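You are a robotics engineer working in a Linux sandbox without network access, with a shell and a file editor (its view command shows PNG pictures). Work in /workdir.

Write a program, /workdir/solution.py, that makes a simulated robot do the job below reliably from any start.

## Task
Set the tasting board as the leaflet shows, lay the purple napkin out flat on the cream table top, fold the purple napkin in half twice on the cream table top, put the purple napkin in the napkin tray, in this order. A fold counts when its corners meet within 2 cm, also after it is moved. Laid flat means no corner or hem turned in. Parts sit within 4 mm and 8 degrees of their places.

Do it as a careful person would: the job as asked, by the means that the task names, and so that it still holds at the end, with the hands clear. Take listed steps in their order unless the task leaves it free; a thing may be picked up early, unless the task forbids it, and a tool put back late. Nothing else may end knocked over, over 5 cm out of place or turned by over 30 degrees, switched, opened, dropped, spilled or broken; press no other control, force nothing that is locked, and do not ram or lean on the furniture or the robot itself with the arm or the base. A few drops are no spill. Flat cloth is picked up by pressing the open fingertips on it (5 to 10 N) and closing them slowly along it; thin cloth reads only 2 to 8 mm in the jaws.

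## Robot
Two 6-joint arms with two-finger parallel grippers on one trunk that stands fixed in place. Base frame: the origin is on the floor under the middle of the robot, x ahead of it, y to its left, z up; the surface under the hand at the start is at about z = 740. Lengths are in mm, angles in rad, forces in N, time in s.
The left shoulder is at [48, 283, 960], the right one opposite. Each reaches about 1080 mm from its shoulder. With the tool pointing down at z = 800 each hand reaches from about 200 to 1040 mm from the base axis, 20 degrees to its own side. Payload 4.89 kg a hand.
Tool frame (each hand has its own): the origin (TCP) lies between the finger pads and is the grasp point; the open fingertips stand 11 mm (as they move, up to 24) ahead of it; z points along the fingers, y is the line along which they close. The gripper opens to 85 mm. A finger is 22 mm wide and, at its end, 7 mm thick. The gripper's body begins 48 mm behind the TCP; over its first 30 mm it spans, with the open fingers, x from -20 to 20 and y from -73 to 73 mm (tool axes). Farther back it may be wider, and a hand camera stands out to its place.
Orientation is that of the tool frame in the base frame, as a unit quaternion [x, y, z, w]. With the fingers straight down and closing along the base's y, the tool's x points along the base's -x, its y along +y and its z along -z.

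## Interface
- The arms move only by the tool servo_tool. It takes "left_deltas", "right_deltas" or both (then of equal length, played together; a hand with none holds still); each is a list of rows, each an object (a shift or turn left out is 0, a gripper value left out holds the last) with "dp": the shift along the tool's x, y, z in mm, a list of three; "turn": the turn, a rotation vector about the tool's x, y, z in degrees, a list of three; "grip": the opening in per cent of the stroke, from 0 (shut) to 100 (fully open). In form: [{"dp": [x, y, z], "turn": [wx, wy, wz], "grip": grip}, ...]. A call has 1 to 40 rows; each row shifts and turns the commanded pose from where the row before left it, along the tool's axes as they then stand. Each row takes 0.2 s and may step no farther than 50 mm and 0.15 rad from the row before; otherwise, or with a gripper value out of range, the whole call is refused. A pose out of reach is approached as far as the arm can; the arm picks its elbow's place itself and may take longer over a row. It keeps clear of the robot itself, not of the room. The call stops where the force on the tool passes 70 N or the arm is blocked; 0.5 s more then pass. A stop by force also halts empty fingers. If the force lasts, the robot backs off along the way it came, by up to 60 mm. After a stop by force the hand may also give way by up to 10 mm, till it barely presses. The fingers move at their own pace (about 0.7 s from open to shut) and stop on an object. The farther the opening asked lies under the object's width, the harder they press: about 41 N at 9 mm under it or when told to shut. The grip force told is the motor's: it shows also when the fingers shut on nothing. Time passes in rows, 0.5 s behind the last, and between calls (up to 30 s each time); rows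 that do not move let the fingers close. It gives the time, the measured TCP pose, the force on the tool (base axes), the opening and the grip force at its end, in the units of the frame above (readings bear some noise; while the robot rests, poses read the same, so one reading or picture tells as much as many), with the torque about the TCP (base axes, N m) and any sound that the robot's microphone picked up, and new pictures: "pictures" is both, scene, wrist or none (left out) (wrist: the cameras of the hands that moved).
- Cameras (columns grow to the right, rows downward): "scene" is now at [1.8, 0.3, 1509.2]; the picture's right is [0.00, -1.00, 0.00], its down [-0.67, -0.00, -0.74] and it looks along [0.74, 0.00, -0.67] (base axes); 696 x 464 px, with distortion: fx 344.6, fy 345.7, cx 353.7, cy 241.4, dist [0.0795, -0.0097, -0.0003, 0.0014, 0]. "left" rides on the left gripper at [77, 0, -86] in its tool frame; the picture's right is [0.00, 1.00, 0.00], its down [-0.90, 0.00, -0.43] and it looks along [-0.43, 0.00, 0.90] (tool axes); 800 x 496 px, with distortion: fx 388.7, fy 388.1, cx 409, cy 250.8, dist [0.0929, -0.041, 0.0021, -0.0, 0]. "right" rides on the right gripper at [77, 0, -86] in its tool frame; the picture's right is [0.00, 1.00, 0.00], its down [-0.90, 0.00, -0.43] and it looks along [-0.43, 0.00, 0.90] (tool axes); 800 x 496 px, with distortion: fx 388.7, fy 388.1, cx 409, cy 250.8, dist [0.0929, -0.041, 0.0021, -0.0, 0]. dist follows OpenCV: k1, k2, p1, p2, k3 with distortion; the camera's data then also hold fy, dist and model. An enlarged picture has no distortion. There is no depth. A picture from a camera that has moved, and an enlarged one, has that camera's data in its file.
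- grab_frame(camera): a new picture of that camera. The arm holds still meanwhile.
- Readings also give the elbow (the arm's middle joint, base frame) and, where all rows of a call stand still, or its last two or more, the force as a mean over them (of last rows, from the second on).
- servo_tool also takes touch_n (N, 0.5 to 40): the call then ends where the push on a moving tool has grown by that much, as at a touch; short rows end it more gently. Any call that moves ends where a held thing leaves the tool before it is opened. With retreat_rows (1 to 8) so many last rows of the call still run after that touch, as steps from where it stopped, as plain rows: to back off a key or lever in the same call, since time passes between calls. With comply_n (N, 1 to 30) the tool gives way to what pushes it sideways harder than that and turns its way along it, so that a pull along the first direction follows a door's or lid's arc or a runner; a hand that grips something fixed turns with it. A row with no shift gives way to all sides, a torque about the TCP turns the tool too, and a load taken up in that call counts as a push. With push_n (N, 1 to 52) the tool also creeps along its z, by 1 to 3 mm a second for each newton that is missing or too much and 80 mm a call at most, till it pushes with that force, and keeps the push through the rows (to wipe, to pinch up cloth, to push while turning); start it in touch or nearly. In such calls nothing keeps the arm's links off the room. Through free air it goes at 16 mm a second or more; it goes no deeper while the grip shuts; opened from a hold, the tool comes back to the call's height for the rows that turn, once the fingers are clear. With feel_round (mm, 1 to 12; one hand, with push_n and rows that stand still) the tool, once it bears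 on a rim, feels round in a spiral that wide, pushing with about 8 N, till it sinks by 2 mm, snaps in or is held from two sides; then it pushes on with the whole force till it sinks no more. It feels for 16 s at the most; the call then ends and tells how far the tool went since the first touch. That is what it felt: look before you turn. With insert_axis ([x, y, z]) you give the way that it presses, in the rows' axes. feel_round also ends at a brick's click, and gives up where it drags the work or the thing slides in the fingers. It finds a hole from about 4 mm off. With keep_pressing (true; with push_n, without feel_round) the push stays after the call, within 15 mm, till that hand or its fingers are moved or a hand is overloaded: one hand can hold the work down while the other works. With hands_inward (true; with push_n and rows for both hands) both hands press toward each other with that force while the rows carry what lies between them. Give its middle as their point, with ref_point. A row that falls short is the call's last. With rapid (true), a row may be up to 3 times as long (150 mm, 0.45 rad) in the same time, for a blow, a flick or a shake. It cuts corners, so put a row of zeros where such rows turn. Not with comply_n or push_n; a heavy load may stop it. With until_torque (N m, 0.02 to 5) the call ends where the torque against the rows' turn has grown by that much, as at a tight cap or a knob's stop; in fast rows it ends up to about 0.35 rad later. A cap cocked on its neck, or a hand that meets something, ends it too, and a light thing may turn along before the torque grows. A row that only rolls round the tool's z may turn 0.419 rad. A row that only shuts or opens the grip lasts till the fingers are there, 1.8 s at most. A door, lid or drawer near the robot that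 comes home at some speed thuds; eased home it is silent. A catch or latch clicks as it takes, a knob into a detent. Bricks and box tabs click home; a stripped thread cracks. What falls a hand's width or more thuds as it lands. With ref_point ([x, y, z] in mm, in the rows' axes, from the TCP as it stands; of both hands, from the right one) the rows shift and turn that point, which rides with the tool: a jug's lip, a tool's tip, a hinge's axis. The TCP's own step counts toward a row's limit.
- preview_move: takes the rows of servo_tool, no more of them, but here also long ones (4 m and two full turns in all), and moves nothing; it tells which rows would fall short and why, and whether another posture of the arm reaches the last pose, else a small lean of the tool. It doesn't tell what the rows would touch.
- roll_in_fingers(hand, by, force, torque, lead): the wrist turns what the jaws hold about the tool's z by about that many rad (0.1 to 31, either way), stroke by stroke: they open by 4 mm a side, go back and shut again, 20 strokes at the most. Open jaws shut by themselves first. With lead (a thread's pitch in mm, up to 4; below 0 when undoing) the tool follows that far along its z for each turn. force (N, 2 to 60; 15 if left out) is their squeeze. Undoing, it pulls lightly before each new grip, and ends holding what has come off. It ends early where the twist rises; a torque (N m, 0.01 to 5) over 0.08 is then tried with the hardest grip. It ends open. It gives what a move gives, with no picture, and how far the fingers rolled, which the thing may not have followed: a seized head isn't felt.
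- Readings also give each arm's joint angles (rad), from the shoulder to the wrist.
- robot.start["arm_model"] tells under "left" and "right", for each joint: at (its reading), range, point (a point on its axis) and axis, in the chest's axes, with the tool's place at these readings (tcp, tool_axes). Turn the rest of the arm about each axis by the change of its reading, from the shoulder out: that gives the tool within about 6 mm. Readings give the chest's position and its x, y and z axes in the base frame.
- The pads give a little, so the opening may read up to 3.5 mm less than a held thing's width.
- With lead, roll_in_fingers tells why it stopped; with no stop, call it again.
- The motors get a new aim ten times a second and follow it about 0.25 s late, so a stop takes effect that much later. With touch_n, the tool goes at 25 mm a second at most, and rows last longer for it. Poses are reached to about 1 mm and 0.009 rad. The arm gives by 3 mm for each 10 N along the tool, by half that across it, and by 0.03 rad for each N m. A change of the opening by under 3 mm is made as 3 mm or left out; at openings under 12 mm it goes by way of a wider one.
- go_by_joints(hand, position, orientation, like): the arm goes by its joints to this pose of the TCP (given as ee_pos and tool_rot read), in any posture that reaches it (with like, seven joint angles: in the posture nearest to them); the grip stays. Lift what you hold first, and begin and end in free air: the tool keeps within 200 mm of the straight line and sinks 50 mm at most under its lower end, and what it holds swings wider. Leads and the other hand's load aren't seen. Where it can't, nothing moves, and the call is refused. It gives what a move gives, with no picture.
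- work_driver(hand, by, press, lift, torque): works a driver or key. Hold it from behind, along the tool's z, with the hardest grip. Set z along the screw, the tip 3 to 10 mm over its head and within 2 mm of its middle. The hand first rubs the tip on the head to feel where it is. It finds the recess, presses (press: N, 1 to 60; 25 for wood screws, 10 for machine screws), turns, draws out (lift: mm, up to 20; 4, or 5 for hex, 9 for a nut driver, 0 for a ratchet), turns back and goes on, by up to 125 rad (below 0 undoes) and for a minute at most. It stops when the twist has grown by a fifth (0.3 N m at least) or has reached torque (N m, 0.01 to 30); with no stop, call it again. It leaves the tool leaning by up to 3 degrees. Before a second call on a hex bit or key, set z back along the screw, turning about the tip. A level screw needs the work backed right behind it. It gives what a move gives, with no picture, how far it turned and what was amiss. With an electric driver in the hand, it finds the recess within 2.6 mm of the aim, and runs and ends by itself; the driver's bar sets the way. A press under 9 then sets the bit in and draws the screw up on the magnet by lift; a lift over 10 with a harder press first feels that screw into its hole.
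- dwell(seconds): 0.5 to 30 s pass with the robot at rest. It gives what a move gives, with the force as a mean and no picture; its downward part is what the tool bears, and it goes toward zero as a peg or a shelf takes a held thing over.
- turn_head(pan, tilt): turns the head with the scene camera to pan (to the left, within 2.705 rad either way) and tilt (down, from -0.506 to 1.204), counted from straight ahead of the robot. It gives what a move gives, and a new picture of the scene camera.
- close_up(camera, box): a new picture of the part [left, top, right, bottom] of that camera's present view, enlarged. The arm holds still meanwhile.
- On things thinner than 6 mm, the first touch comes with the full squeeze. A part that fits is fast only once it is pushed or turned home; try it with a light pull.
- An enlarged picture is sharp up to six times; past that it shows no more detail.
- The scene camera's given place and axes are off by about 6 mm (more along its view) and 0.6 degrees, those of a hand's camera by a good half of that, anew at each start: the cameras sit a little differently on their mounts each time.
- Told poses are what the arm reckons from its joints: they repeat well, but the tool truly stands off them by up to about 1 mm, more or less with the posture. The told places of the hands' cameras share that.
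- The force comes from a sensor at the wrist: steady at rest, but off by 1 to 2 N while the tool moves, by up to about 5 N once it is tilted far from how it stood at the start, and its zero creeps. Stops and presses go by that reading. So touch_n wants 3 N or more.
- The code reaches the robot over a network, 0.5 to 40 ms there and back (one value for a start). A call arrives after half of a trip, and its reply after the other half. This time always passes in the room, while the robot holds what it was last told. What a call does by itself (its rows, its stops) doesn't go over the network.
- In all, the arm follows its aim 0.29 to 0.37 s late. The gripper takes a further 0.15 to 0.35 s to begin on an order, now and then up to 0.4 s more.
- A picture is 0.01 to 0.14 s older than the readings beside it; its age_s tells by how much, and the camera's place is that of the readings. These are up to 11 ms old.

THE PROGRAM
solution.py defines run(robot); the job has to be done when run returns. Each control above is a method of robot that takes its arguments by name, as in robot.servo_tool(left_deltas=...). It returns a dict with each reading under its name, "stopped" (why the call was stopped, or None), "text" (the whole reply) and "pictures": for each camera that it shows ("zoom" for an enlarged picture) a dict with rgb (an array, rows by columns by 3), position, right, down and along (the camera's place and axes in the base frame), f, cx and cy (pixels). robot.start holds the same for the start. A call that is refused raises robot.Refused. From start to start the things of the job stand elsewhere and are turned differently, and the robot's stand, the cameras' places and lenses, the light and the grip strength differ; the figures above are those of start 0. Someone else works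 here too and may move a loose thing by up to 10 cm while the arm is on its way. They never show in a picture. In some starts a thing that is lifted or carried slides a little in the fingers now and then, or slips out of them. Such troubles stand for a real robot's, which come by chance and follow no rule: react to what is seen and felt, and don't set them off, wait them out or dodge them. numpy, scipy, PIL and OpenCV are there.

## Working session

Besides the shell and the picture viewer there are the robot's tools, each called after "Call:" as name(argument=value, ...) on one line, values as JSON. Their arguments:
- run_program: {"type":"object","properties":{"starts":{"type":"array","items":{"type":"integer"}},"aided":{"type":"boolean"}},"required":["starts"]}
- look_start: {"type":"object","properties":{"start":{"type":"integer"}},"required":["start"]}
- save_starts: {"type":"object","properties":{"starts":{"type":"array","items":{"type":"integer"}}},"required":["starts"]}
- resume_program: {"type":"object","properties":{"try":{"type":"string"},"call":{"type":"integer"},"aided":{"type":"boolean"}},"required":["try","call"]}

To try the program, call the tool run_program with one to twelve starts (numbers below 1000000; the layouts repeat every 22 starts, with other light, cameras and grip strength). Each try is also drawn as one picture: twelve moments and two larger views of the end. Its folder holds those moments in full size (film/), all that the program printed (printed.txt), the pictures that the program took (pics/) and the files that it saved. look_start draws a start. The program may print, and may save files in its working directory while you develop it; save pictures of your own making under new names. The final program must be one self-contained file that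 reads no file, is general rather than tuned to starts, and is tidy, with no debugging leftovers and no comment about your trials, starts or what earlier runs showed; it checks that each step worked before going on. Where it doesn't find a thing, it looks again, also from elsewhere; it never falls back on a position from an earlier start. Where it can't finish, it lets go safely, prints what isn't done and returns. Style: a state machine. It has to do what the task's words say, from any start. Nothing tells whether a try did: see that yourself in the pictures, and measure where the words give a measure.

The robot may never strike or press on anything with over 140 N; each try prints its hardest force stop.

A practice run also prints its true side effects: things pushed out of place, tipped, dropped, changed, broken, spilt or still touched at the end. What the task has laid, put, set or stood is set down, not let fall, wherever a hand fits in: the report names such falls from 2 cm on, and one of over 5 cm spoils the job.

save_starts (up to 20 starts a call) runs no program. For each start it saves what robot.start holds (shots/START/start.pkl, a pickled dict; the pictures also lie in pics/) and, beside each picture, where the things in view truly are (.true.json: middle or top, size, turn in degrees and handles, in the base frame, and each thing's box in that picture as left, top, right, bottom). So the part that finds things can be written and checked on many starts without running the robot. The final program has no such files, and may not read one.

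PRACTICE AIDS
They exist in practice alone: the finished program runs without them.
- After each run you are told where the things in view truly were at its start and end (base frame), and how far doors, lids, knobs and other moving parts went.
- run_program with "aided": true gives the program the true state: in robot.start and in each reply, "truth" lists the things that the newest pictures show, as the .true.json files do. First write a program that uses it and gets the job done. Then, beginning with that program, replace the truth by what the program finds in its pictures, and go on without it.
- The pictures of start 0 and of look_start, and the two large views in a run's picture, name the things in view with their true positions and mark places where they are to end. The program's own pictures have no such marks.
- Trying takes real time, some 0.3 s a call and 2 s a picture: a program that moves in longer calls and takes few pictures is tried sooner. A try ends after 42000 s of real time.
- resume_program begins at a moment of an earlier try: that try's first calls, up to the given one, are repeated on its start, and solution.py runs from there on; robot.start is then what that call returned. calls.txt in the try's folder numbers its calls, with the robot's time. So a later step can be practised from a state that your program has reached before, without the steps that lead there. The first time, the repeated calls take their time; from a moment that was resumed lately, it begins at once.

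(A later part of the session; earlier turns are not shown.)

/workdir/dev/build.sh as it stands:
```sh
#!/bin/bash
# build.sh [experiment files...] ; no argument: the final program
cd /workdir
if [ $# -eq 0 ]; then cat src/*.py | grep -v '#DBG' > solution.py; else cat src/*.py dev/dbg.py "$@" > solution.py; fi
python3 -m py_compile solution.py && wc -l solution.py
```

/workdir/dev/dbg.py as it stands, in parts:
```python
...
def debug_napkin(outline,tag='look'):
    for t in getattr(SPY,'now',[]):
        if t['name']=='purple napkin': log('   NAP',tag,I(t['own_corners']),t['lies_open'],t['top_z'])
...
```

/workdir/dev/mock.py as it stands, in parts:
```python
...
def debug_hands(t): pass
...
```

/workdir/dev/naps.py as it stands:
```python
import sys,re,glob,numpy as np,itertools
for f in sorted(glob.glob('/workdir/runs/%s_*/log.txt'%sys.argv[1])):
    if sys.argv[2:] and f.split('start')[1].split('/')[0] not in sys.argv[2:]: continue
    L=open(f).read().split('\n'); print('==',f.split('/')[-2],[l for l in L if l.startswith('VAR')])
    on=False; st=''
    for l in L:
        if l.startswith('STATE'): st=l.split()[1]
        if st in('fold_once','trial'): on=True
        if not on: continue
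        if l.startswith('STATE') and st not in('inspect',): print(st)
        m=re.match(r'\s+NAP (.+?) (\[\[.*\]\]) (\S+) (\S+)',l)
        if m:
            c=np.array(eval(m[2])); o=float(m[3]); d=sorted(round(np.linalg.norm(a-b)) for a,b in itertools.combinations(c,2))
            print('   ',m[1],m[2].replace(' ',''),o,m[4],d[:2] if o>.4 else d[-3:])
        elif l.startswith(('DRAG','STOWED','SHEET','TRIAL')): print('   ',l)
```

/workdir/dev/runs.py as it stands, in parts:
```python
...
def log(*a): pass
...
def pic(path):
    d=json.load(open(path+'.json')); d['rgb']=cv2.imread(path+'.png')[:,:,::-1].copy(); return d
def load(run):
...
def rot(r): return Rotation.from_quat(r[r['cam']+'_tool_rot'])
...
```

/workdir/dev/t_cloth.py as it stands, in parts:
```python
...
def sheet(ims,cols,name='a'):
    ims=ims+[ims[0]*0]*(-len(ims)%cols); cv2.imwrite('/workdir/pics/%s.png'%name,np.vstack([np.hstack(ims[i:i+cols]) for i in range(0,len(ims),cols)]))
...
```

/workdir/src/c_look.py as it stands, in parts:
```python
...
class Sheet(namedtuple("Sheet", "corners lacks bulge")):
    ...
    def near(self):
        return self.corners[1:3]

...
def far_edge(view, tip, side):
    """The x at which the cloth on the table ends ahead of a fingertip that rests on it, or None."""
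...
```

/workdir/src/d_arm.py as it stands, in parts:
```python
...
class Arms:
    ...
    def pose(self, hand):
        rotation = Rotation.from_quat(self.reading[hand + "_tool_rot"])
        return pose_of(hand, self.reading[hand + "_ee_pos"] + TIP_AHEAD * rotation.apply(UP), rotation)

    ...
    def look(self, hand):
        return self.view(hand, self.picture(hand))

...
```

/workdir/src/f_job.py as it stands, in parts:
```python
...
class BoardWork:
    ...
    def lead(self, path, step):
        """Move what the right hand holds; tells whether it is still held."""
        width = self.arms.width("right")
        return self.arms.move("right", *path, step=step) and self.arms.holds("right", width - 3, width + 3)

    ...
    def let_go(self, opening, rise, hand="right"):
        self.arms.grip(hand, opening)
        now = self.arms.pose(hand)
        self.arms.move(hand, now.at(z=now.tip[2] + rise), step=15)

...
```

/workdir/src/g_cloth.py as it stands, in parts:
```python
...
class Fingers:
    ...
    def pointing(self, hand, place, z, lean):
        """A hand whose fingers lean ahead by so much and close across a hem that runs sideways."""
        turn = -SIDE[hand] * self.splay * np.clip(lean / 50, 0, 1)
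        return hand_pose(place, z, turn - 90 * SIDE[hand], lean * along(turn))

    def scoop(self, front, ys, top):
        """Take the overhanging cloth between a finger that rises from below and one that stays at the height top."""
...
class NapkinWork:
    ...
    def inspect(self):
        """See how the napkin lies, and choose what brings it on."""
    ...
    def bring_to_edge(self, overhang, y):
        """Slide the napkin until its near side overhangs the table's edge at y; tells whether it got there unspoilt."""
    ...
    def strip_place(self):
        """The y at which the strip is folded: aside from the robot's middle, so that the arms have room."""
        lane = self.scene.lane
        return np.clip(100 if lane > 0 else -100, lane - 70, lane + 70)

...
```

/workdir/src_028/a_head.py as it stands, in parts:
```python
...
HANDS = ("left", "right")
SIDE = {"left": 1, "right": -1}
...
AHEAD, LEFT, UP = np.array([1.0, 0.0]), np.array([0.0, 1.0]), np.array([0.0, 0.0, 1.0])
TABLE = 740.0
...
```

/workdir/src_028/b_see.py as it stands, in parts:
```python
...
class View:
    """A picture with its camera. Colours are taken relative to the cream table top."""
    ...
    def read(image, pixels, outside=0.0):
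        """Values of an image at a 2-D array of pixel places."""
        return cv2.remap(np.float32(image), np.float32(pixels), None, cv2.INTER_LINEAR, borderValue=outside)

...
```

```bash
cd /workdir; cat > dev/t_far.py <<'EOF'
import sys,re; sys.path.insert(0,'/workdir/dev')
from runs import *
exec(open('/workdir/src/c_look.py').read())
for d in sorted(glob.glob('/workdir/runs/028_*')+glob.glob('/workdir/runs/027_*')):
    L=open(d+'/log.txt').read(); R={(r['n'],r['cam']):r for r in load(os.path.basename(d))}
    mounts={h:np.array([float(x) for x in m.split()]) for h,m in re.findall(r'mount (\w+) \[(.*?)\]',L)}
    out=[]
    for m in re.finditer(r'NAP over (\[\[.*\]\]).*\n #(\d+).*\n.*\n #(\d+)',L):
        c=np.array(eval(m[1])); low=c[np.argsort(c[:,2])[:2]]
        for h,n in zip(HANDS,m.groups()[1:]):
            r=R.get((int(n),h))
            if r is None: continue
            v=View(pic(r['file']),rot(r).apply(mounts[h])); tip=np.array(r[h+'_ee_pos'])+24*rot(r).apply(UP)
            e=far_edge(v,tip,SIDE[h]); t=low[np.argmax(SIDE[h]*low[:,1])]
            out.append('-' if e is None else '%d'%round(e-t[0]))
        out.append('|')
    print(os.path.basename(d),*out)
EOF
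python3 dev/t_far.py
```

```text
027_start0 0 1 | 0 3 |
027_start142 0 3 | 6 1 |
027_start191 -2 0 | 6 1 |
027_start24 1 2 | -2 5 |
027_start271 0 7 | 0 7 | -1 1 |
027_start30 -1 2 | 1 0 |
027_start31 0 -2 | 3 5 |
027_start35 0 15 | 4 14 | 5 14 |
027_start41 -2 1 | 3 1 |
027_start47 1 -1 | 0 6 |
027_start70 1 1 | 1 9 | 0 5 |
027_start94 -3 0 | 4 2 |
028_start0 1 0 | 4 1 |
028_start191
028_start30 0 -1 | 0 2 | -1 0 | -5 1 |
028_start300 -1 0 | 9 0 |
028_start301 0 0 | -1 1 | 2 5 |
028_start303 -2 0 | -1 4 |
028_start305 0 1 | 3 -1 | -2 -1 | -5 -1 |
028_start311 - - | - 0 | - 0 | -1 8 |
028_start314 0 -10 | 0 3 | 1 1 | 3 8 | 3 10 |
028_start316 -1 -1 | -1 1 |
028_start319 1 11 | 0 -1 |
028_start35 3 9 | 5 0 |
```

```bash
cd /workdir; cat > dev/x8.py <<'EOF'

OFFS=[20,30,40,50]
def debug_start(job,state):
    k=int(round(SPY.start['pictures']['scene']['f']*10)); todo=[OFFS[(k+i)%4] for i in range(3)]
    stow=job.stow
    def trial():
        if not todo: return stow()
        o=todo.pop(0); job.tries['fold the napkin']=0
        scene,fingers,arms=job.scene,job.fingers,job.arms
        log('TRIAL',o)
        if not job.bring_to_edge(24,job.strip_place()): return job.inspect
        y=job.sheet.near[:,1].mean()+o*job.corner_side
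        if not fingers.scoop(scene.front,{'left':y},TABLE+18): return job.put_down
        debug_hands('scooped')
        start=arms.pose('left').tip[:2]
        fingers.lead({'left':[fingers.pointing('left',start+x*AHEAD,TABLE+z,lean) for x,z,lean in ((25,50,55),(90,160,20),(100,200,10))]},18)
        at=lambda a,z,lean: fingers.pointing('left',(scene.front+85-a,y),TABLE+z,lean)
        fingers.lead({'left':[at(-100,260,10)._replace(yaw=-60.0),at(0,230,10)]},18)
        arms.look('left'); debug_napkin(None,'hang')
        fingers.lead({'left':[at(*s) for s in ((-112,175,10),(-100,132,12),(-45,88,20),(5,48,27),(33,22,30),(42,9,30))]},14)
        fingers.let_go(['left'],-AHEAD,8)
        nxt=job.inspect(); log('LAID',o)
        return nxt
    job.stow=trial
    return state
EOF
dev/build.sh dev/x8.py; cd dev; python3 mock.py 3 60 2>&1 | tail -3
```

```text
2225 solution.py
END 2.43
All done.
512.6999999999998
```

Call:
run_program(starts=[191,301,314,319,305,300,331,334,336,337,339,342], aided=true)

```text
start 191: the program ran to its end; ended at 1257 s after 610 calls; force stops 0; side effects: none; picture: runs/029_start191/film.png
truly, at the start (base frame, mm): tasting board middle [1045.0, 36.0, 751.0], turned 64.0 degrees; tasting cup middle [754.0, -139.0, 759.0], turned 94.0 degrees; name sign middle [874.0, -248.0, 778.0], turned -98.0 degrees; tasting cup middle [809.0, -25.0, 759.0], turned -21.0 degrees; name sign middle [866.0, -307.0, 778.0], turned -98.0 degrees; tasting cup middle [692.0, -32.0, 759.0], turned 6.0 degrees; name sign middle [892.0, -129.0, 778.0], turned -98.0 degrees; tasting cup middle [623.0, -151.0, 759.0], turned -86.0 degrees; name sign middle [883.0, -189.0, 778.0], turned -98.0 degrees; purple napkin middle [744.0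, 123.0, 757.0], its own corners [[837.0, 169.0, 741.0], [811.0, 80.0, 740.0], [713.0, 22.0, 749.0], [675.0, 204.0, 741.0]], 30% lying open; cream table top top [860.0, 100.0, 740.0], turned -90.0 degrees; napkin tray top [887.0, 339.0, 745.0], turned -86.0 degrees; sign holder middle [879.0, -218.0, 748.0], turned -98.0 degrees
truly, at the end (base frame, mm): tasting board middle [642.0, -400.0, 751.0], turned 90.0 degrees; tasting cup middle [654.0, -512.0, 771.0], turned 94.0 degrees; name sign middle [609.0, -510.0, 782.0], turned 90.0 degrees; tasting cup middle [654.0, -438.0, 771.0], turned 39.0 degrees; name sign middle [610.0, -436.0, 782.0], turned 90.0 degrees; tasting cup middle [655.0, -364.0, 771.0], turned 66.0 degrees; name sign middle [609.0, -363.0, 782.0], turned 91.0 degrees; tasting cup middle [655.0, -288.0, 771.0], turned -86.0 degrees; name sign middle [609.0, -290.0, 782.0], turned 90.0 degrees; purple napkin middle [883.0, 337.0, 750.0], its own corners [[817.0, 264.0, 747.0], [818.0, 270.0, 746.0], [824.0, 268.0, 757.0], [816.0, 269.0, 752.0]], 25% lying open; cream table top top [860.0, 100.0, 740.0], turned -90.0 degrees; napkin tray top [887.0, 339.0, 745.0], turned -86.0 degrees; napkin tray middle [887.0, 339.0, 750.0], turned -86.0 degrees
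All done.

start 301: the program ran to its end; ended at 953 s after 463 calls; force stops 0; side effects: none; picture: runs/029_start301/film.png
truly, at the start (base frame, mm): tasting board middle [1045.0, 36.0, 751.0], turned 64.0 degrees; tasting cup middle [754.0, -139.0, 759.0], turned 94.0 degrees; name sign middle [874.0, -248.0, 778.0], turned -98.0 degrees; tasting cup middle [809.0, -25.0, 759.0], turned -21.0 degrees; name sign middle [866.0, -307.0, 778.0], turned -98.0 degrees; tasting cup middle [692.0, -32.0, 759.0], turned 6.0 degrees; name sign middle [892.0, -129.0, 778.0], turned -98.0 degrees; tasting cup middle [623.0, -151.0, 759.0], turned -86.0 degrees; name sign middle [883.0, -189.0, 778.0], turned -98.0 degrees; purple napkin middle [744.0, 123.0, 757.0], its own corners [[837.0, 169.0, 741.0], [811.0, 80.0, 740.0], [713.0, 22.0, 749.0], [675.0, 204.0, 741.0]], 30% lying open; cream table top top [860.0, 100.0, 740.0], turned -90.0 degrees; napkin tray top [887.0, 339.0, 745.0], turned -86.0 degrees; napkin tray middle [887.0, 339.0, 750.0], turned -86.0 degrees; sign holder middle [879.0, -218.0, 748.0], turned -98.0 degrees
truly, at the end (base frame, mm): tasting board middle [644.0, -400.0, 751.0], turned 90.0 degrees; tasting cup middle [655.0, -512.0, 771.0], turned 94.0 degrees; name sign middle [610.0, -511.0, 782.0], turned 90.0 degrees; tasting cup middle [655.0, -438.0, 771.0], turned -21.0 degrees; name sign middle [611.0, -436.0, 782.0], turned 90.0 degrees; tasting cup middle [656.0, -363.0, 771.0], turned 56.0 degrees; name sign middle [611.0, -362.0, 782.0], turned 90.0 degrees; tasting cup middle [656.0, -289.0, 771.0], turned -86.0 degrees; name sign middle [611.0, -289.0, 782.0], turned 90.0 degrees; purple napkin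 middle [884.0, 334.0, 750.0], its own corners [[825.0, 269.0, 752.0], [821.0, 271.0, 746.0], [819.0, 268.0, 746.0], [819.0, 269.0, 748.0]], 24% lying open; cream table top top [860.0, 100.0, 740.0], turned -90.0 degrees; napkin tray top [887.0, 339.0, 745.0], turned -86.0 degrees
All done.

start 314: the program ran to its end; ended at 1076 s after 545 calls; force stops 0; side effects: none; picture: runs/029_start314/film.png
truly, at the start (base frame, mm): tasting board middle [987.0, 12.0, 751.0], turned 108.0 degrees; tasting cup middle [649.0, -274.0, 759.0], turned -159.0 degrees; name sign middle [806.0, -292.0, 778.0], turned -102.0 degrees; tasting cup middle [935.0, -286.0, 759.0], turned 161.0 degrees; name sign middle [793.0, -351.0, 778.0], turned -102.0 degrees; tasting cup middle [785.0, -479.0, 759.0], turned -9.0 degrees; name sign middle [831.0, -175.0, 778.0], turned -102.0 degrees; tasting cup middle [675.0, -394.0, 759.0], turned -30.0 degrees; name sign middle [819.0, -234.0, 778.0], turned -102.0 degrees; purple napkin middle [777.0, 8.0, 758.0], its own corners [[879.0, 35.0, 742.0], [839.0, -47.0, 741.0], [695.0, -86.0, 742.0], [753.0, 86.0, 741.0]], 31% lying open; cream table top top [860.0, 0.0, 740.0], turned -90.0 degrees; napkin tray top [770.0, 266.0, 745.0], turned -88.0 degrees; sign holder middle [812.0, -263.0, 748.0], turned -102.0 degrees; napkin tray middle [770.0, 266.0, 750.0], turned -88.0 degrees
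truly, at the end (base frame, mm): tasting board middle [642.0, -500.0, 751.0], turned 89.0 degrees; tasting cup middle [652.0, -612.0, 771.0], turned -159.0 degrees; name sign middle [607.0, -610.0, 782.0], turned 90.0 degrees; tasting cup middle [653.0, -537.0, 771.0], turned 161.0 degrees; name sign middle [608.0, -537.0, 782.0], turned 90.0 degrees; tasting cup middle [653.0, -463.0, 771.0], turned -9.0 degrees; name sign middle [609.0, -462.0, 782.0], turned 90.0 degrees; tasting cup middle [655.0, -390.0, 771.0], turned -80.0 degrees; name sign middle [609.0, -388.0, 782.0], turned 90.0 degrees; purple napkin middle [771.0, 250.0, 754.0], its own corners [[717.0, 252.0, 745.0], [737.0, 239.0, 746.0], [717.0, 213.0, 746.0], [726.0, 292.0, 746.0]], 22% lying open; cream table top top [860.0, 0.0, 740.0], turned -90.0 degrees; napkin tray top [770.0, 266.0, 745.0], turned -88.0 degrees; napkin tray middle [770.0, 266.0, 750.0], turned -88.0 degrees; sign holder middle [812.0, -261.0, 748.0], turned -102.0 degrees
All done.

start 319: the program ran to its end; ended at 1301 s after 604 calls; force stops 0; side effects: none; picture: runs/029_start319/film.png
truly, at the start (base frame, mm): tasting board middle [1008.0, -17.0, 751.0], turned -98.0 degrees; tasting cup middle [742.0, -352.0, 759.0], turned -160.0 degrees; name sign middle [869.0, -287.0, 778.0], turned -92.0 degrees; tasting cup middle [693.0, -167.0, 759.0], turned 79.0 degrees; name sign middle [867.0, -347.0, 778.0], turned -92.0 degrees; tasting cup middle [808.0, -91.0, 759.0], turned -180.0 degrees; name sign middle [874.0, -167.0, 778.0], turned -92.0 degrees; tasting cup middle [717.0, -84.0, 759.0], turned 49.0 degrees; name sign middle [872.0, -227.0, 778.0], turned -92.0 degrees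; purple napkin middle [777.0, 58.0, 758.0], its own corners [[879.0, 85.0, 742.0], [839.0, 3.0, 741.0], [695.0, -36.0, 742.0], [753.0, 136.0, 741.0]], 31% lying open; cream table top top [860.0, 50.0, 740.0], turned -90.0 degrees; napkin tray top [907.0, 428.0, 745.0], turned -126.0 degrees; napkin tray middle [907.0, 428.0, 750.0], turned -126.0 degrees
truly, at the end (base frame, mm): tasting board middle [641.0, -448.0, 751.0], turned -90.0 degrees; tasting cup middle [629.0, -337.0, 771.0], turned -160.0 degrees; name sign middle [674.0, -337.0, 782.0], turned -90.0 degrees; tasting cup middle [629.0, -410.0, 771.0], turned 79.0 degrees; name sign middle [674.0, -411.0, 782.0], turned -90.0 degrees; tasting cup middle [629.0, -484.0, 771.0], turned 180.0 degrees; name sign middle [674.0, -485.0, 782.0], turned -90.0 degrees; tasting cup middle [630.0, -559.0, 771.0], turned 99.0 degrees; name sign middle [674.0, -559.0, 782.0], turned -90.0 degrees; purple napkin middle [914.0, 430.0, 755.0], its own corners [[881.0, 521.0, 746.0], [876.0, 490.0, 750.0], [870.0, 509.0, 749.0], [897.0, 523.0, 746.0]], 22% lying open; cream table top top [860.0, 50.0, 740.0], turned -90.0 degrees; napkin tray top [907.0, 428.0, 745.0], turned -126.0 degrees; napkin tray middle [907.0, 428.0, 750.0], turned -126.0 degrees
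Not done: fold the napkin twice

start 305: the program ran to its end; ended at 1079 s after 496 calls; force stops 0; side effects: none; picture: runs/029_start305/film.png
truly, at the start (base frame, mm): tasting board middle [1013.0, 81.0, 751.0], turned 77.0 degrees; tasting cup middle [641.0, -87.0, 759.0], turned 6.0 degrees; name sign middle [910.0, -323.0, 778.0], turned -101.0 degrees; tasting cup middle [648.0, -347.0, 759.0], turned 148.0 degrees; name sign middle [899.0, -382.0, 778.0], turned -101.0 degrees; tasting cup middle [724.0, -169.0, 759.0], turned 164.0 degrees; name sign middle [932.0, -206.0, 778.0], turned -101.0 degrees; tasting cup middle [689.0, -477.0, 759.0], turned -98.0 degrees; name sign middle [921.0, -265.0, 778.0], turned -101.0 degrees; purple napkin middle [745.0, 53.0, 762.0], its own corners [[834.0, 43.0, 741.0], [758.0, -2.0, 741.0], [656.0, 9.0, 741.0], [704.0, 153.0, 741.0]], 23% lying open; cream table top top [860.0, 0.0, 740.0], turned -90.0 degrees; napkin tray top [742.0, 340.0, 745.0], turned -65.0 degrees; napkin tray middle [742.0, 340.0, 750.0], turned -65.0 degrees; sign holder middle [916.0, -294.0, 748.0], turned -101.0 degrees
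truly, at the end (base frame, mm): tasting board middle [738.0, -505.0, 751.0], turned 90.0 degrees; tasting cup middle [750.0, -616.0, 771.0], turned 6.0 degrees; name sign middle [705.0, -615.0, 782.0], turned 90.0 degrees; tasting cup middle [749.0, -542.0, 771.0], turned 147.0 degrees; name sign middle [705.0, -541.0, 782.0], turned 90.0 degrees; tasting cup middle [750.0, -468.0, 771.0], turned 164.0 degrees; name sign middle [706.0, -467.0, 782.0], turned 90.0 degrees; tasting cup middle [751.0, -393.0, 771.0], turned -99.0 degrees; name sign middle [705.0, -394.0, 782.0], turned 90.0 degrees; purple napkin middle [715.0, 344.0, 752.0], its own corners [[622.0, 365.0, 746.0], [624.0, 365.0, 747.0], [625.0, 364.0, 748.0], [630.0, 373.0, 750.0]], 23% lying open; cream table top top [860.0, 0.0, 740.0], turned -90.0 degrees; napkin tray top [742.0, 340.0, 745.0], turned -65.0 degrees; napkin tray middle [742.0, 340.0, 750.0], turned -65.0 degrees
Not done: fold the napkin twice

start 300: the program ran to its end; ended at 1183 s after 544 calls; force stops 0; side effects: none; picture: runs/029_start300/film.png
truly, at the start (base frame, mm): tasting board middle [995.0, -42.0, 751.0], turned -85.0 degrees; tasting cup middle [822.0, -194.0, 759.0], turned 52.0 degrees; name sign middle [930.0, -370.0, 778.0], turned -85.0 degrees; tasting cup middle [743.0, -331.0, 759.0], turned -102.0 degrees; name sign middle [936.0, -430.0, 778.0], turned -85.0 degrees; tasting cup middle [609.0, -205.0, 759.0], turned -104.0 degrees; name sign middle [920.0, -251.0, 778.0], turned -85.0 degrees; tasting cup middle [601.0, -294.0, 759.0], turned -113.0 degrees; name sign middle [925.0, -311.0, 778.0], turned -85.0 degrees; purple napkin middle [717.0, 61.0, 756.0],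 its own corners [[819.0, 75.0, 742.0], [795.0, -11.0, 741.0], [583.0, 0.0, 742.0], [756.0, 127.0, 748.0]], 31% lying open; cream table top top [860.0, 0.0, 740.0], turned -90.0 degrees; napkin tray top [861.0, 334.0, 745.0], turned -127.0 degrees; napkin tray middle [861.0, 334.0, 750.0], turned -127.0 degrees
truly, at the end (base frame, mm): tasting board middle [643.0, -500.0, 751.0], turned -90.0 degrees; tasting cup middle [631.0, -389.0, 771.0], turned 52.0 degrees; name sign middle [677.0, -389.0, 782.0], turned -90.0 degrees; tasting cup middle [630.0, -463.0, 771.0], turned -104.0 degrees; name sign middle [676.0, -463.0, 782.0], turned -90.0 degrees; tasting cup middle [632.0, -537.0, 771.0], turned -104.0 degrees; name sign middle [676.0, -537.0, 782.0], turned -90.0 degrees; tasting cup middle [631.0, -612.0, 771.0], turned -113.0 degrees; name sign middle [676.0, -611.0, 782.0], turned -90.0 degrees; purple napkin middle [719.0, 7.0, 742.0], its own corners [[592.0, 135.0, 741.0], [873.0, 82.0, 749.0], [864.0, 5.0, 742.0], [576.0, 43.0, 752.0]], 65% lying open; cream table top top [860.0, 0.0, 740.0], turned -90.0 degrees; napkin tray top [861.0, 334.0, 745.0], turned -127.0 degrees; napkin tray middle [861.0, 334.0, 750.0], turned -127.0 degrees
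Stopped: could not fold the napkin
Not done: fold the napkin twice; put the napkin in the tray

start 331: the program ran to its end; ended at 941 s after 447 calls; force stops 0; side effects: none; picture: runs/029_start331/film.png
truly, at the start (base frame, mm): tasting board middle [1029.0, -21.0, 751.0], turned 105.0 degrees; tasting cup middle [662.0, -340.0, 759.0], turned -173.0 degrees; name sign middle [883.0, -379.0, 778.0], turned -92.0 degrees; tasting cup middle [668.0, -421.0, 759.0], turned 156.0 degrees; name sign middle [881.0, -439.0, 778.0], turned -92.0 degrees; tasting cup middle [648.0, -235.0, 759.0], turned -85.0 degrees; name sign middle [886.0, -259.0, 778.0], turned -92.0 degrees; tasting cup middle [866.0, -125.0, 759.0], turned -130.0 degrees; name sign middle [884.0, -319.0, 778.0], turned -92.0 degrees; purple napkin middle [777.0, 8.0, 758.0], its own corners [[879.0, 35.0, 742.0], [839.0, -47.0, 741.0], [695.0, -86.0, 742.0], [753.0, 86.0, 741.0]], 31% lying open; cream table top top [860.0, 0.0, 740.0], turned -90.0 degrees; napkin tray top [895.0, 367.0, 745.0], turned -124.0 degrees; sign holder middle [884.0, -349.0, 748.0], turned -92.0 degrees
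truly, at the end (base frame, mm): tasting board middle [752.0, -494.0, 751.0], turned 80.0 degrees; tasting cup middle [743.0, -607.0, 771.0], turned -161.0 degrees; name sign middle [699.0, -597.0, 782.0], turned 79.0 degrees; tasting cup middle [756.0, -534.0, 771.0], turned 147.0 degrees; name sign middle [713.0, -524.0, 782.0], turned 80.0 degrees; tasting cup middle [770.0, -461.0, 771.0], turned -95.0 degrees; name sign middle [725.0, -451.0, 782.0], turned 80.0 degrees; tasting cup middle [783.0, -388.0, 771.0], turned -100.0 degrees; name sign middle [739.0, -379.0, 782.0], turned 80.0 degrees; purple napkin middle [883.0, 366.0, 751.0], its own corners [[793.0, 358.0, 750.0], [804.0, 363.0, 747.0], [787.0, 357.0, 746.0], [802.0, 348.0, 750.0]], 24% lying open; cream table top top [860.0, 0.0, 740.0], turned -90.0 degrees; napkin tray top [895.0, 367.0, 745.0], turned -124.0 degrees; sign holder middle [883.0, -349.0, 748.0], turned -92.0 degrees; napkin tray middle [895.0, 367.0, 750.0], turned -124.0 degrees
Not done: fold the napkin twice

start 334: the program ran to its end; ended at 859 s after 442 calls; force stops 0; side effects: none; picture: runs/029_start334/film.png
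truly, at the start (base frame, mm): tasting board middle [1003.0, -290.0, 751.0], turned -88.0 degrees; tasting cup middle [716.0, -538.0, 759.0], turned 114.0 degrees; name sign middle [859.0, -330.0, 778.0], turned -103.0 degrees; tasting cup middle [652.0, -435.0, 759.0], turned -103.0 degrees; name sign middle [846.0, -388.0, 778.0], turned -103.0 degrees; tasting cup middle [658.0, -325.0, 759.0], turned 165.0 degrees; name sign middle [886.0, -213.0, 778.0], turned -103.0 degrees; tasting cup middle [774.0, -452.0, 759.0], turned -94.0 degrees; name sign middle [872.0, -271.0, 778.0], turned -103.0 degrees; purple napkin middle [786.0, -32.0, 755.0], its own corners [[884.0, -25.0, 741.0], [816.0, -87.0, 741.0], [703.0, -108.0, 742.0], [730.0, 69.0, 741.0]], 31% lying open; cream table top top [860.0, -100.0, 740.0], turned -90.0 degrees; napkin tray top [828.0, 239.0, 745.0], turned -73.0 degrees; napkin tray middle [828.0, 239.0, 750.0], turned -73.0 degrees; sign holder middle [866.0, -301.0, 748.0], turned -103.0 degrees
truly, at the end (base frame, mm): tasting board middle [642.0, -600.0, 751.0], turned -90.0 degrees; tasting cup middle [630.0, -488.0, 771.0], turned 115.0 degrees; name sign middle [675.0, -490.0, 782.0], turned -90.0 degrees; tasting cup middle [630.0, -562.0, 771.0], turned -102.0 degrees; name sign middle [674.0, -563.0, 782.0], turned -89.0 degrees; tasting cup middle [629.0, -637.0, 771.0], turned 166.0 degrees; name sign middle [674.0, -636.0, 782.0], turned -90.0 degrees; tasting cup middle [631.0, -711.0, 771.0], turned -94.0 degrees; name sign middle [675.0, -710.0, 782.0], turned -90.0 degrees; purple napkin middle [829.0, 242.0, 752.0], its own corners [[782.0, 164.0, 747.0], [773.0, 169.0, 746.0], [769.0, 171.0, 746.0], [795.0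, 163.0, 749.0]], 23% lying open; cream table top top [860.0, -100.0, 740.0], turned -90.0 degrees; napkin tray top [828.0, 239.0, 745.0], turned -73.0 degrees; sign holder middle [866.0, -299.0, 748.0], turned -103.0 degrees
All done.

start 336: the program ran to its end; ended at 985 s after 481 calls; force stops 0; side effects: none; picture: runs/029_start336/film.png
truly, at the start (base frame, mm): tasting board middle [987.0, 12.0, 751.0], turned 108.0 degrees; tasting cup middle [649.0, -274.0, 759.0], turned -159.0 degrees; name sign middle [806.0, -292.0, 778.0], turned -102.0 degrees; tasting cup middle [935.0, -286.0, 759.0], turned 161.0 degrees; name sign middle [793.0, -351.0, 778.0], turned -102.0 degrees; tasting cup middle [785.0, -479.0, 759.0], turned -9.0 degrees; name sign middle [831.0, -175.0, 778.0], turned -102.0 degrees; tasting cup middle [675.0, -394.0, 759.0], turned -30.0 degrees; name sign middle [819.0, -234.0, 778.0], turned -102.0 degrees; purple napkin middle [777.0, 8.0, 758.0], its own corners [[879.0, 35.0, 742.0], [839.0, -47.0, 741.0], [695.0, -86.0, 742.0], [753.0, 86.0, 741.0]], 31% lying open; cream table top top [860.0, 0.0, 740.0], turned -90.0 degrees; napkin tray top [770.0, 266.0, 745.0], turned -88.0 degrees; napkin tray middle [770.0, 266.0, 750.0], turned -88.0 degrees; sign holder middle [812.0, -263.0, 748.0], turned -102.0 degrees
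truly, at the end (base frame, mm): tasting board middle [642.0, -500.0, 751.0], turned 90.0 degrees; tasting cup middle [653.0, -612.0, 771.0], turned -159.0 degrees; name sign middle [609.0, -610.0, 782.0], turned 90.0 degrees; tasting cup middle [654.0, -537.0, 771.0], turned 161.0 degrees; name sign middle [609.0, -537.0, 782.0], turned 90.0 degrees; tasting cup middle [653.0, -463.0, 771.0], turned -9.0 degrees; name sign middle [609.0, -463.0, 782.0], turned 90.0 degrees; tasting cup middle [654.0, -389.0, 771.0], turned -30.0 degrees; name sign middle [609.0, -389.0, 782.0], turned 90.0 degrees; purple napkin middle [774.0, 258.0, 752.0], its own corners [[702.0, 199.0, 746.0], [713.0, 215.0, 747.0], [699.0, 202.0, 746.0], [716.0, 191.0, 750.0]], 21% lying open; cream table top top [860.0, 0.0, 740.0], turned -90.0 degrees; napkin tray top [770.0, 266.0, 745.0], turned -88.0 degrees; napkin tray middle [770.0, 266.0, 750.0], turned -88.0 degrees; sign holder middle [813.0, -263.0, 748.0], turned -102.0 degrees
Not done: fold the napkin twice

start 337: the program ran to its end; ended at 901 s after 449 calls; force stops 0; side effects: none; picture: runs/029_start337/film.png
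truly, at the start (base frame, mm): tasting board middle [1024.0, -8.0, 751.0], turned -54.0 degrees; tasting cup middle [769.0, -105.0, 759.0], turned -159.0 degrees; name sign middle [847.0, -355.0, 778.0], turned -71.0 degrees; tasting cup middle [667.0, -350.0, 759.0], turned -86.0 degrees; name sign middle [866.0, -411.0, 778.0], turned -71.0 degrees; tasting cup middle [655.0, -147.0, 759.0], turned -9.0 degrees; name sign middle [808.0, -241.0, 778.0], turned -71.0 degrees; tasting cup middle [957.0, -247.0, 759.0], turned -99.0 degrees; name sign middle [827.0, -298.0, 778.0], turned -71.0 degrees; purple napkin middle [723.0, 50.0, 756.0], its own corners [[827.0, 63.0, 741.0], [764.0, 2.0, 741.0], [590.0, -2.0, 743.0], [734.0, 124.0, 741.0]], 30% lying open; cream table top top [860.0, 0.0, 740.0], turned -90.0 degrees; napkin tray top [836.0, 340.0, 745.0], turned -52.0 degrees; sign holder middle [837.0, -326.0, 748.0], turned -71.0 degrees; napkin tray middle [836.0, 340.0, 750.0], turned -52.0 degrees
truly, at the end (base frame, mm): tasting board middle [642.0, -499.0, 751.0], turned -90.0 degrees; tasting cup middle [629.0, -389.0, 771.0], turned -149.0 degrees; name sign middle [674.0, -388.0, 782.0], turned -90.0 degrees; tasting cup middle [629.0, -462.0, 771.0], turned -84.0 degrees; name sign middle [675.0, -461.0, 782.0], turned -90.0 degrees; tasting cup middle [631.0, -536.0, 771.0], turned -9.0 degrees; name sign middle [675.0, -536.0, 782.0], turned -90.0 degrees; tasting cup middle [632.0, -610.0, 771.0], turned -100.0 degrees; name sign middle [676.0, -610.0, 782.0], turned -90.0 degrees; purple napkin middle [839.0, 338.0, 748.0], its own corners [[826.0, 245.0, 748.0], [819.0, 245.0, 746.0], [819.0, 240.0, 747.0], [820.0, 242.0, 748.0]],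 26% lying open; cream table top top [860.0, 0.0, 740.0], turned -90.0 degrees; napkin tray top [836.0, 340.0, 745.0], turned -52.0 degrees; napkin tray middle [836.0, 340.0, 750.0], turned -52.0 degrees; sign holder middle [837.0, -326.0, 748.0], turned -71.0 degrees
All done.

start 339: the program ran to its end; ended at 1118 s after 555 calls; force stops 0; side effects: none; picture: runs/029_start339/film.png
truly, at the start (base frame, mm): tasting board middle [1016.0, -35.0, 751.0], turned -67.0 degrees; tasting cup middle [671.0, -293.0, 759.0], turned 175.0 degrees; name sign middle [852.0, -324.0, 778.0], turned -91.0 degrees; tasting cup middle [819.0, -491.0, 759.0], turned 145.0 degrees; name sign middle [851.0, -384.0, 778.0], turned -91.0 degrees; tasting cup middle [746.0, -106.0, 759.0], turned 21.0 degrees; name sign middle [853.0, -204.0, 778.0], turned -91.0 degrees; tasting cup middle [636.0, -205.0, 759.0], turned 145.0 degrees; name sign middle [853.0, -264.0, 778.0], turned -91.0 degrees; purple napkin middle [739.0, 30.0, 757.0], its own corners [[842.0, 32.0, 741.0], [804.0, -55.0, 741.0], [675.0, -63.0, 741.0], [721.0, 136.0, 741.0]], 33% lying open; cream table top top [860.0, 0.0, 740.0], turned -90.0 degrees; napkin tray top [896.0, 285.0, 745.0], turned -118.0 degrees; sign holder middle [852.0, -294.0, 748.0], turned -91.0 degrees
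truly, at the end (base frame, mm): tasting board middle [645.0, -500.0, 751.0], turned -90.0 degrees; tasting cup middle [631.0, -389.0, 771.0], turned 175.0 degrees; name sign middle [677.0, -388.0, 782.0], turned -90.0 degrees; tasting cup middle [631.0, -462.0, 771.0], turned 146.0 degrees; name sign middle [678.0, -463.0, 782.0], turned -90.0 degrees; tasting cup middle [632.0, -537.0, 771.0], turned -50.0 degrees; name sign middle [678.0, -537.0, 782.0], turned -90.0 degrees; tasting cup middle [633.0, -612.0, 771.0], turned 145.0 degrees; name sign middle [679.0, -611.0, 782.0], turned -90.0 degrees; purple napkin middle [894.0, 267.0, 750.0], its own corners [[902.0, 360.0, 747.0], [903.0, 357.0, 746.0], [880.0, 362.0, 746.0], [873.0, 365.0, 746.0]], 26% lying open; cream table top top [860.0, 0.0, 740.0], turned -90.0 degrees; napkin tray top [896.0, 285.0, 745.0], turned -118.0 degrees; sign holder middle [850.0, -294.0, 748.0], turned -92.0 degrees
All done.

start 342: the program ran to its end; ended at 991 s after 497 calls; force stops 0; side effects: none; picture: runs/029_start342/film.png
truly, at the start (base frame, mm): tasting board middle [1044.0, -137.0, 751.0], turned 77.0 degrees; tasting cup middle [705.0, -243.0, 759.0], turned -142.0 degrees; name sign middle [870.0, -385.0, 778.0], turned -90.0 degrees; tasting cup middle [917.0, -185.0, 759.0], turned 108.0 degrees; name sign middle [870.0, -445.0, 778.0], turned -90.0 degrees; tasting cup middle [719.0, -159.0, 759.0], turned 113.0 degrees; name sign middle [870.0, -265.0, 778.0], turned -90.0 degrees; tasting cup middle [721.0, -476.0, 759.0], turned -8.0 degrees; name sign middle [870.0, -325.0, 778.0], turned -90.0 degrees; purple napkin middle [777.0, -42.0, 758.0], its own corners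 [[879.0, -14.0, 742.0], [839.0, -97.0, 741.0], [695.0, -136.0, 742.0], [753.0, 36.0, 741.0]], 31% lying open; cream table top top [860.0, -50.0, 740.0], turned -90.0 degrees; napkin tray top [888.0, 277.0, 745.0], turned -85.0 degrees; sign holder middle [870.0, -355.0, 748.0], turned -90.0 degrees
truly, at the end (base frame, mm): tasting board middle [642.0, -548.0, 751.0], turned 90.0 degrees; tasting cup middle [655.0, -660.0, 771.0], turned -142.0 degrees; name sign middle [609.0, -659.0, 782.0], turned 90.0 degrees; tasting cup middle [654.0, -586.0, 771.0], turned 108.0 degrees; name sign middle [609.0, -586.0, 782.0], turned 90.0 degrees; tasting cup middle [655.0, -511.0, 771.0], turned -157.0 degrees; name sign middle [609.0, -510.0, 782.0], turned 90.0 degrees; tasting cup middle [653.0, -437.0, 771.0], turned -8.0 degrees; name sign middle [609.0, -436.0, 782.0], turned 90.0 degrees; purple napkin middle [892.0, 271.0, 751.0], its own corners [[825.0, 201.0, 747.0], [827.0, 200.0, 747.0], [832.0, 200.0, 750.0], [826.0, 200.0, 748.0]], 25% lying open; cream table top top [860.0, -50.0, 740.0], turned -90.0 degrees; napkin tray top [888.0, 277.0, 745.0], turned -85.0 degrees; sign holder middle [870.0, -355.0, 748.0], turned -90.0 degrees
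All done.
```

```bash
cd /workdir; cat > dev/trials2.py <<'EOF'
import sys,re,glob,numpy as np,itertools
def D(c): return round(max(np.linalg.norm(a-b) for a,b in itertools.combinations(c,2)))
for f in sorted(glob.glob('/workdir/runs/%s_*/log.txt'%sys.argv[1])):
    L=open(f).read().split('\n'); out=[]; last=None; sh=None; on=False
    for l in L:
        m=re.match(r'\s+NAP (.+?) (\[\[.*\]\]) (\S+) (\S+)',l)
        if m:
            c=np.array(eval(m[2])); last=(D(c),m[3])
            if m[1]=='hang': out.append('hang%d'%D(c))
            if m[1]=='in tray': out.append('TRAY')
        if l.startswith('SHEET'): sh=re.findall(r'\] ([\d.]+) ([\d.]+) \[',l)
        if l.startswith('TRIAL'): out.append('\n    o=%s %s'%(l.split()[1],last[0]))
        if l.startswith('LAID'): out.append('-> %s %s lack %s'%(*last,sh[0][0]))
        if l.startswith('STATE') and l.split()[1] in('put_down','spread') and out: out.append(l.split()[1])
        if l.startswith('STOWED'): out.append('%s %s'%(last,l))
    print(f.split('/')[-2],*out)
EOF
python3 dev/trials2.py 029
```

```text
029_start191 
    o=20 13 hang21 -> 13 0.26 lack 5.91 
    o=30 13 hang18 -> 14 0.27 lack 4.64 
    o=40 14 hang12 -> 12 0.24 lack 8.4 TRAY (13, '0.25') STOWED [137.8 151.3] [150.9 133.7] 4.26 2.72 [-1.8  0.8] -24.08
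029_start300
029_start301 
    o=20 10 hang35 -> 8 0.27 lack 2.17 
    o=30 8 hang27 -> 7 0.26 lack 4.53 
    o=40 7 hang18 -> 8 0.24 lack 7.94 TRAY (9, '0.24') STOWED [137.5 146.5] [145.  129.6] 5.06 7.59 [-2.7  0.3] -24.85
029_start305 
    o=20 9 hang13 -> 8 0.26 lack 5.16 
    o=30 8 hang12 -> 7 0.25 lack 4.46 
    o=40 7 hang8 -> 8 0.25 lack 3.8 TRAY (12, '0.23') STOWED [150.9 144.7] [154.  111.9] 5.83 6.39 [-22.7  14.2] -7.32
029_start314 
    o=50 25 hang25 -> 24 0.24 lack 3.08 
    o=20 24 hang25 -> 25 0.24 lack 9.68 
    o=30 25 hang23 -> 24 0.23 lack 10.96 spread spread spread TRAY (80, '0.22') STOWED [156.1 145.3] [129.3 138.2] 22.11 15.83 [  5.8 -13.5] -12.76
029_start319 
    o=30 26 hang27 -> 24 0.26 lack 3.86 
    o=40 24 hang25 -> 25 0.19 lack 4.92 spread spread spread spread spread 
    o=50 34 hang37 -> 33 0.19 lack 31.06 spread TRAY (39, '0.22') STOWED [144.1 161.9] [156.  87.] 20.5 18.06 [5.7 3.8] -18.97
029_start331 
    o=20 16 hang32 -> 16 0.26 lack 5.14 
    o=30 16 hang31 -> 16 0.25 lack 7.32 
    o=40 16 hang18 -> 19 0.25 lack 4.86 TRAY (18, '0.24') STOWED [120.3 155. ] [143.3 142.6] 4.47 18.02 [-1.1  3.8] -15.99
029_start334 
    o=50 10 hang9 -> 12 0.23 lack 8.0 spread 
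    o=20 11 hang26 -> 17 0.24 lack 9.49 
    o=30 17 hang22 -> 21 0.24 lack 12.09 TRAY (27, '0.23') STOWED [128.1 161. ] [146.7 135. ] 16.35 8.11 [1.7 6.9] -19.62
029_start336 
    o=20 26 hang25 -> 23 0.25 lack 4.44 
    o=30 23 hang24 -> 22 0.24 lack 5.86 
    o=40 22 hang21 -> 21 0.2 lack 11.82 spread spread TRAY (24, '0.21') STOWED [138.9 153.7] [155.2 109. ] 21.39 10.88 [-0. -5.] -24.18
029_start337 
    o=50 7 hang9 -> 5 0.25 lack 5.67 
    o=20 5 hang23 -> 4 0.25 lack 8.82 
    o=30 4 hang16 -> 7 0.25 lack 10.24 TRAY (9, '0.26') STOWED [148.6 151.6] [152.2 146.8] 6.05 2.93 [ 2.3 -0.5] -24.4
029_start339 
    o=40 11 hang12 -> 10 0.26 lack 3.38 
    o=50 10 hang10 -> 10 0.21 lack 10.49 spread spread spread spread spread 
    o=20 53 hang35 -> 38 0.25 lack 11.98 TRAY (31, '0.26') STOWED [149.9 151.2] [152.4 151.8] 13.25 9.63 [-15.7  -6.9] -3.97
029_start342 
    o=20 13 hang37 -> 10 0.25 lack 4.94 
    o=30 10 hang23 -> 7 0.25 lack 5.0 
    o=40 7 hang8 -> 6 0.24 lack 12.62 TRAY (8, '0.25') STOWED [136.9 151.3] [143.5 147.9] 8.53 6.54 [ 5.6 -2.4] -25.3
```

```bash
cd /workdir; python3 dev/fold1.py 029; python3 dev/naps.py 029 314 319 336 | awk '/^==/{p=1} /TRIAL/{p=0} p{print}' | cut -c1-170
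```

```text
029_start191 z [ -4 -13] x [-18 -10] scoop near dy [1 2] far dx [-1 -3] | hem 292 291 287 | L [3 3 6] R [ 0  2 14] [ 7 14] area 1.02 [ 1.  -1.6]
029_start300 z [-6 -9] x [-15 -17] scoop near dy [0 7] far dx [ 0 -6] | hem 291 284 289 | L [-3 -1  9] R [21 11  5] [10 24] area 1.01 [ 2.2 -6.7]
029_start301 z [-8 -9] x [-13 -11] scoop near dy [-1 -1] far dx [0 0] | hem 292 292 288 | L [-2 -2  4] R [ 2 -5  0] [5 5] area 1.01 [ 0.  -2.7]
029_start305 z [-3 -6] x [-14  -8] scoop near dy [ 0 -1] far dx [0 0] | hem 287 288 294 | L [-3 -8  1] R [-10   1   7] [ 9 12] area 1.01 [7.  3.5] [4.7 1.7]
029_start314 z [-9  7] x [-17 -13] scoop near dy [-1  6] far dx [0 0] | hem 289 282 283 | L [2 1 5] R [-17   6   0] [ 5 18] area 1.0 [2.3 4.9]
029_start319 z [-11  -8] x [ -1 -15] scoop near dy [-3  1] far dx [0 0] | hem 288 284 292 | L [-18  -6   6] R [2 1 0] [20  2] area 1.03 [ 2.7 -3.9]
029_start331 z [-9  6] x [-16 -12] scoop near dy [-3  3] far dx [-1  1] | hem 287 281 288 | L [ 3 -3  0] R [-13   7   1] [ 4 15] area 1.02 [5.7 5.6]
029_start334 z [-4 -2] x [-19 -13] scoop near dy [0 2] far dx [0 0] | hem 288 286 292 | L [7 0 0] R [0 5 1] [7 5] area 0.99 [0.  4.1]
029_start336 z [-7  7] x [-14 -11] scoop near dy [0 8] far dx [0 0] | hem 290 282 290 | L [2 2 1] R [-13  11   1] [ 3 17] area 1.01 [-2.5  3.2]
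029_start337 z [-6 -5] x [-17 -18] scoop near dy [0 0] far dx [0 0] | hem 291 291 288 | L [ 1 -1  5] R [ 3 -3  0] [5 4] area 1.01 [1.8 0.4]
029_start339 z [-8 -5] x [-15 -11] scoop near dy [-1  0] far dx [0 0] | hem 291 290 293 | L [6 0 0] R [-6  2  1] [6 6] area 1.0 [-1.7  4.2]
029_start342 z [-8 -6] x [-13 -15] scoop near dy [-1  1] far dx [0 0] | hem 295 293 279 | L [ 5 -2  3] R [  1 -10   2] [ 6 10] area 1.03 [3.5 5.6]
== 029_start314 []
fold_once
    look [[553,127,731],[557,-162,747],[846,-166,741],[844,117,744]] 0.98 754.0 [283, 289]
    scooped [[552,126,751],[566,-156,745],[846,-166,741],[844,117,744]] 0.98 754.0 [280, 282]
    over [[834,118,765],[827,-159,747],[849,-165,741],[845,118,741]] 0.5 765.0 [24, 26]
    DRAG [2.3 4.9] far [843.6 842.6] depth [12.9 14.6]
    look [[853,118,746],[832,-160,741],[849,-166,741],[851,117,741]] 0.5 754.0 [5, 18]
    SHEET [148.3 141.3] [289.9 296.8] 7.78 7.4 [2.8 1.1 0.7 7.8] area 0.51
turn_strip
    look [[586,-19,742],[869,-42,741],[877,-25,741],[585,-21,741]] 0.5 751.0 [2, 19]
    SHEET [296.7 296. ] [140.7 141.5] 8.47 4.61 [8.5 0.6 0.7 1.8] area 0.5
fold_again
    look [[550,-19,729],[832,-34,741],[839,-17,741],[550,-21,728]] 0.49 751.0 [2, 18]
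    scooped [[548,-19,754],[832,-34,741],[839,-17,741],[550,-21,752]] 0.49 754.0 [3, 18]
    over [[828,-17,771],[835,-35,741],[844,-18,741],[827,-19,772]] 0.25 772.0 [35, 36, 36]
    DRAG [2.7 0.6] far [844.1 843.1] depth [17.8 18.5]
    look [[855,-18,742],[836,-35,741],[844,-17,741],[853,-20,744]] 0.24 756.0 [20, 23, 26]
    SHEET [140.  143.1] [144.1 148. ] 2.77 2.51 [1.2 2.8 1.1 2. ] area 0.25
turn_square
    look [[644,-163,741],[663,-147,741],[654,-165,741],[646,-162,744]] 0.25 756.0 [20, 23, 25]
    SHEET [148.2 150.4] [150.1 144.2] 3.24 2.37 [3.2 0.3 2.  1.8] area 0.26
trial
== 029_start319 []
fold_once
    look [[555,-85,732],[569,203,729],[850,209,741],[849,-83,742]] 1.0 745.0 [281, 288]
    scooped [[554,-84,750],[569,200,742],[850,209,741],[849,-83,742]] 1.0 750.0 [281, 285]
    over [[839,-81,765],[836,203,747],[855,209,741],[849,-83,742]] 0.52 765.0 [21, 25]
    DRAG [ 2.7 -3.9] far [852.3 851.4] depth [13.3 15.2]
    look [[854,-81,742],[837,204,748],[855,210,742],[852,-82,742]] 0.51 751.0 [2, 20]
    SHEET [146.5 150.2] [294.8 298.9] 6.56 5.55 [6.6 0.3 1.6 2.7] area 0.52
turn_strip
    look [[589,26,742],[874,49,748],[882,32,741],[589,27,741]] 0.52 749.0 [1, 20]
    SHEET [296.8 296.4] [146.4 145.9] 6.16 3.12 [0.4 1.4 1.  6.2] area 0.52
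fold_again
    look [[549,29,735],[833,44,748],[840,27,741],[548,30,734]] 0.52 749.0 [2, 20]
    scooped [[548,30,753],[832,45,748],[839,27,741],[548,31,753]] 0.52 754.0 [1, 21]
    over [[827,25,770],[837,43,747],[844,28,741],[827,26,773]] 0.24 773.0 [33, 34, 36]
    DRAG [-0.6  1.9] far [845.7 844.7] depth [16.5 17.5]
    look [[852,24,741],[836,45,743],[845,28,741],[853,24,742]] 0.25 756.0 [19, 26, 27]
    SHEET [143.8 145.3] [149.2 149. ] 3.49 2.18 [1.6 0.3 2.6 3.5] area 0.26
turn_square
    look [[646,175,741],[662,154,742],[653,172,741],[646,174,741]] 0.26 756.0 [20, 26, 26]
    SHEET [150.9 152. ] [151.5 150.2] 3.9 2.19 [2.9 2.6 3.9 2.3] area 0.27
trial
== 029_start336 []
fold_once
    look [[556,125,733],[559,-165,747],[847,-172,742],[848,118,741]] 0.98 747.0 [288, 290]
    scooped [[556,125,750],[567,-157,745],[847,-172,742],[848,118,741]] 0.98 750.0 [280, 282]
    over [[842,117,763],[834,-161,745],[851,-172,742],[850,117,741]] 0.51 763.0 [20, 23]
    DRAG [-2.5  3.2] far [853.1 847.3] depth [13.4 11.1]
    look [[858,118,742],[840,-162,742],[853,-173,741],[856,116,741]] 0.5 751.0 [3, 17]
    SHEET [146.6 143.8] [293.1 297.6] 4.64 6.11 [2.6 1.1 0.5 4.6] area 0.51
turn_strip
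    look [[588,-17,742],[872,-34,741],[884,-21,741],[590,-19,741]] 0.52 750.0 [3, 18]
    SHEET [298.1 297.6] [142.  143.6] 4.68 3.32 [4.7 1.2 0.4 1.3] area 0.51
fold_again
    look [[551,-19,732],[831,-33,741],[842,-21,741],[553,-21,732]] 0.51 750.0 [3, 16]
    scooped [[550,-20,753],[831,-33,741],[842,-21,741],[553,-21,751]] 0.51 753.0 [4, 16]
    over [[825,-21,770],[831,-38,741],[844,-21,741],[825,-22,769]] 0.26 773.0 [34, 34, 35]
    DRAG [0.1 0.6] far [845.4 846.6] depth [19.3 18. ]
    look [[854,-21,742],[835,-38,741],[848,-22,741],[851,-22,746]] 0.26 755.0 [21, 23, 26]
    SHEET [143.2 144.1] [146.3 149.5] 4.31 1.43 [1.3 4.3 1.1 1.5] area 0.25
turn_square
    look [[644,-162,741],[664,-145,741],[650,-162,741],[648,-162,746]] 0.26 755.0 [22, 24, 26]
    SHEET [150.9 149.5] [150.  148.3] 3.03 2.84 [2.5 2.2 3.  1.5] area 0.26
trial
```

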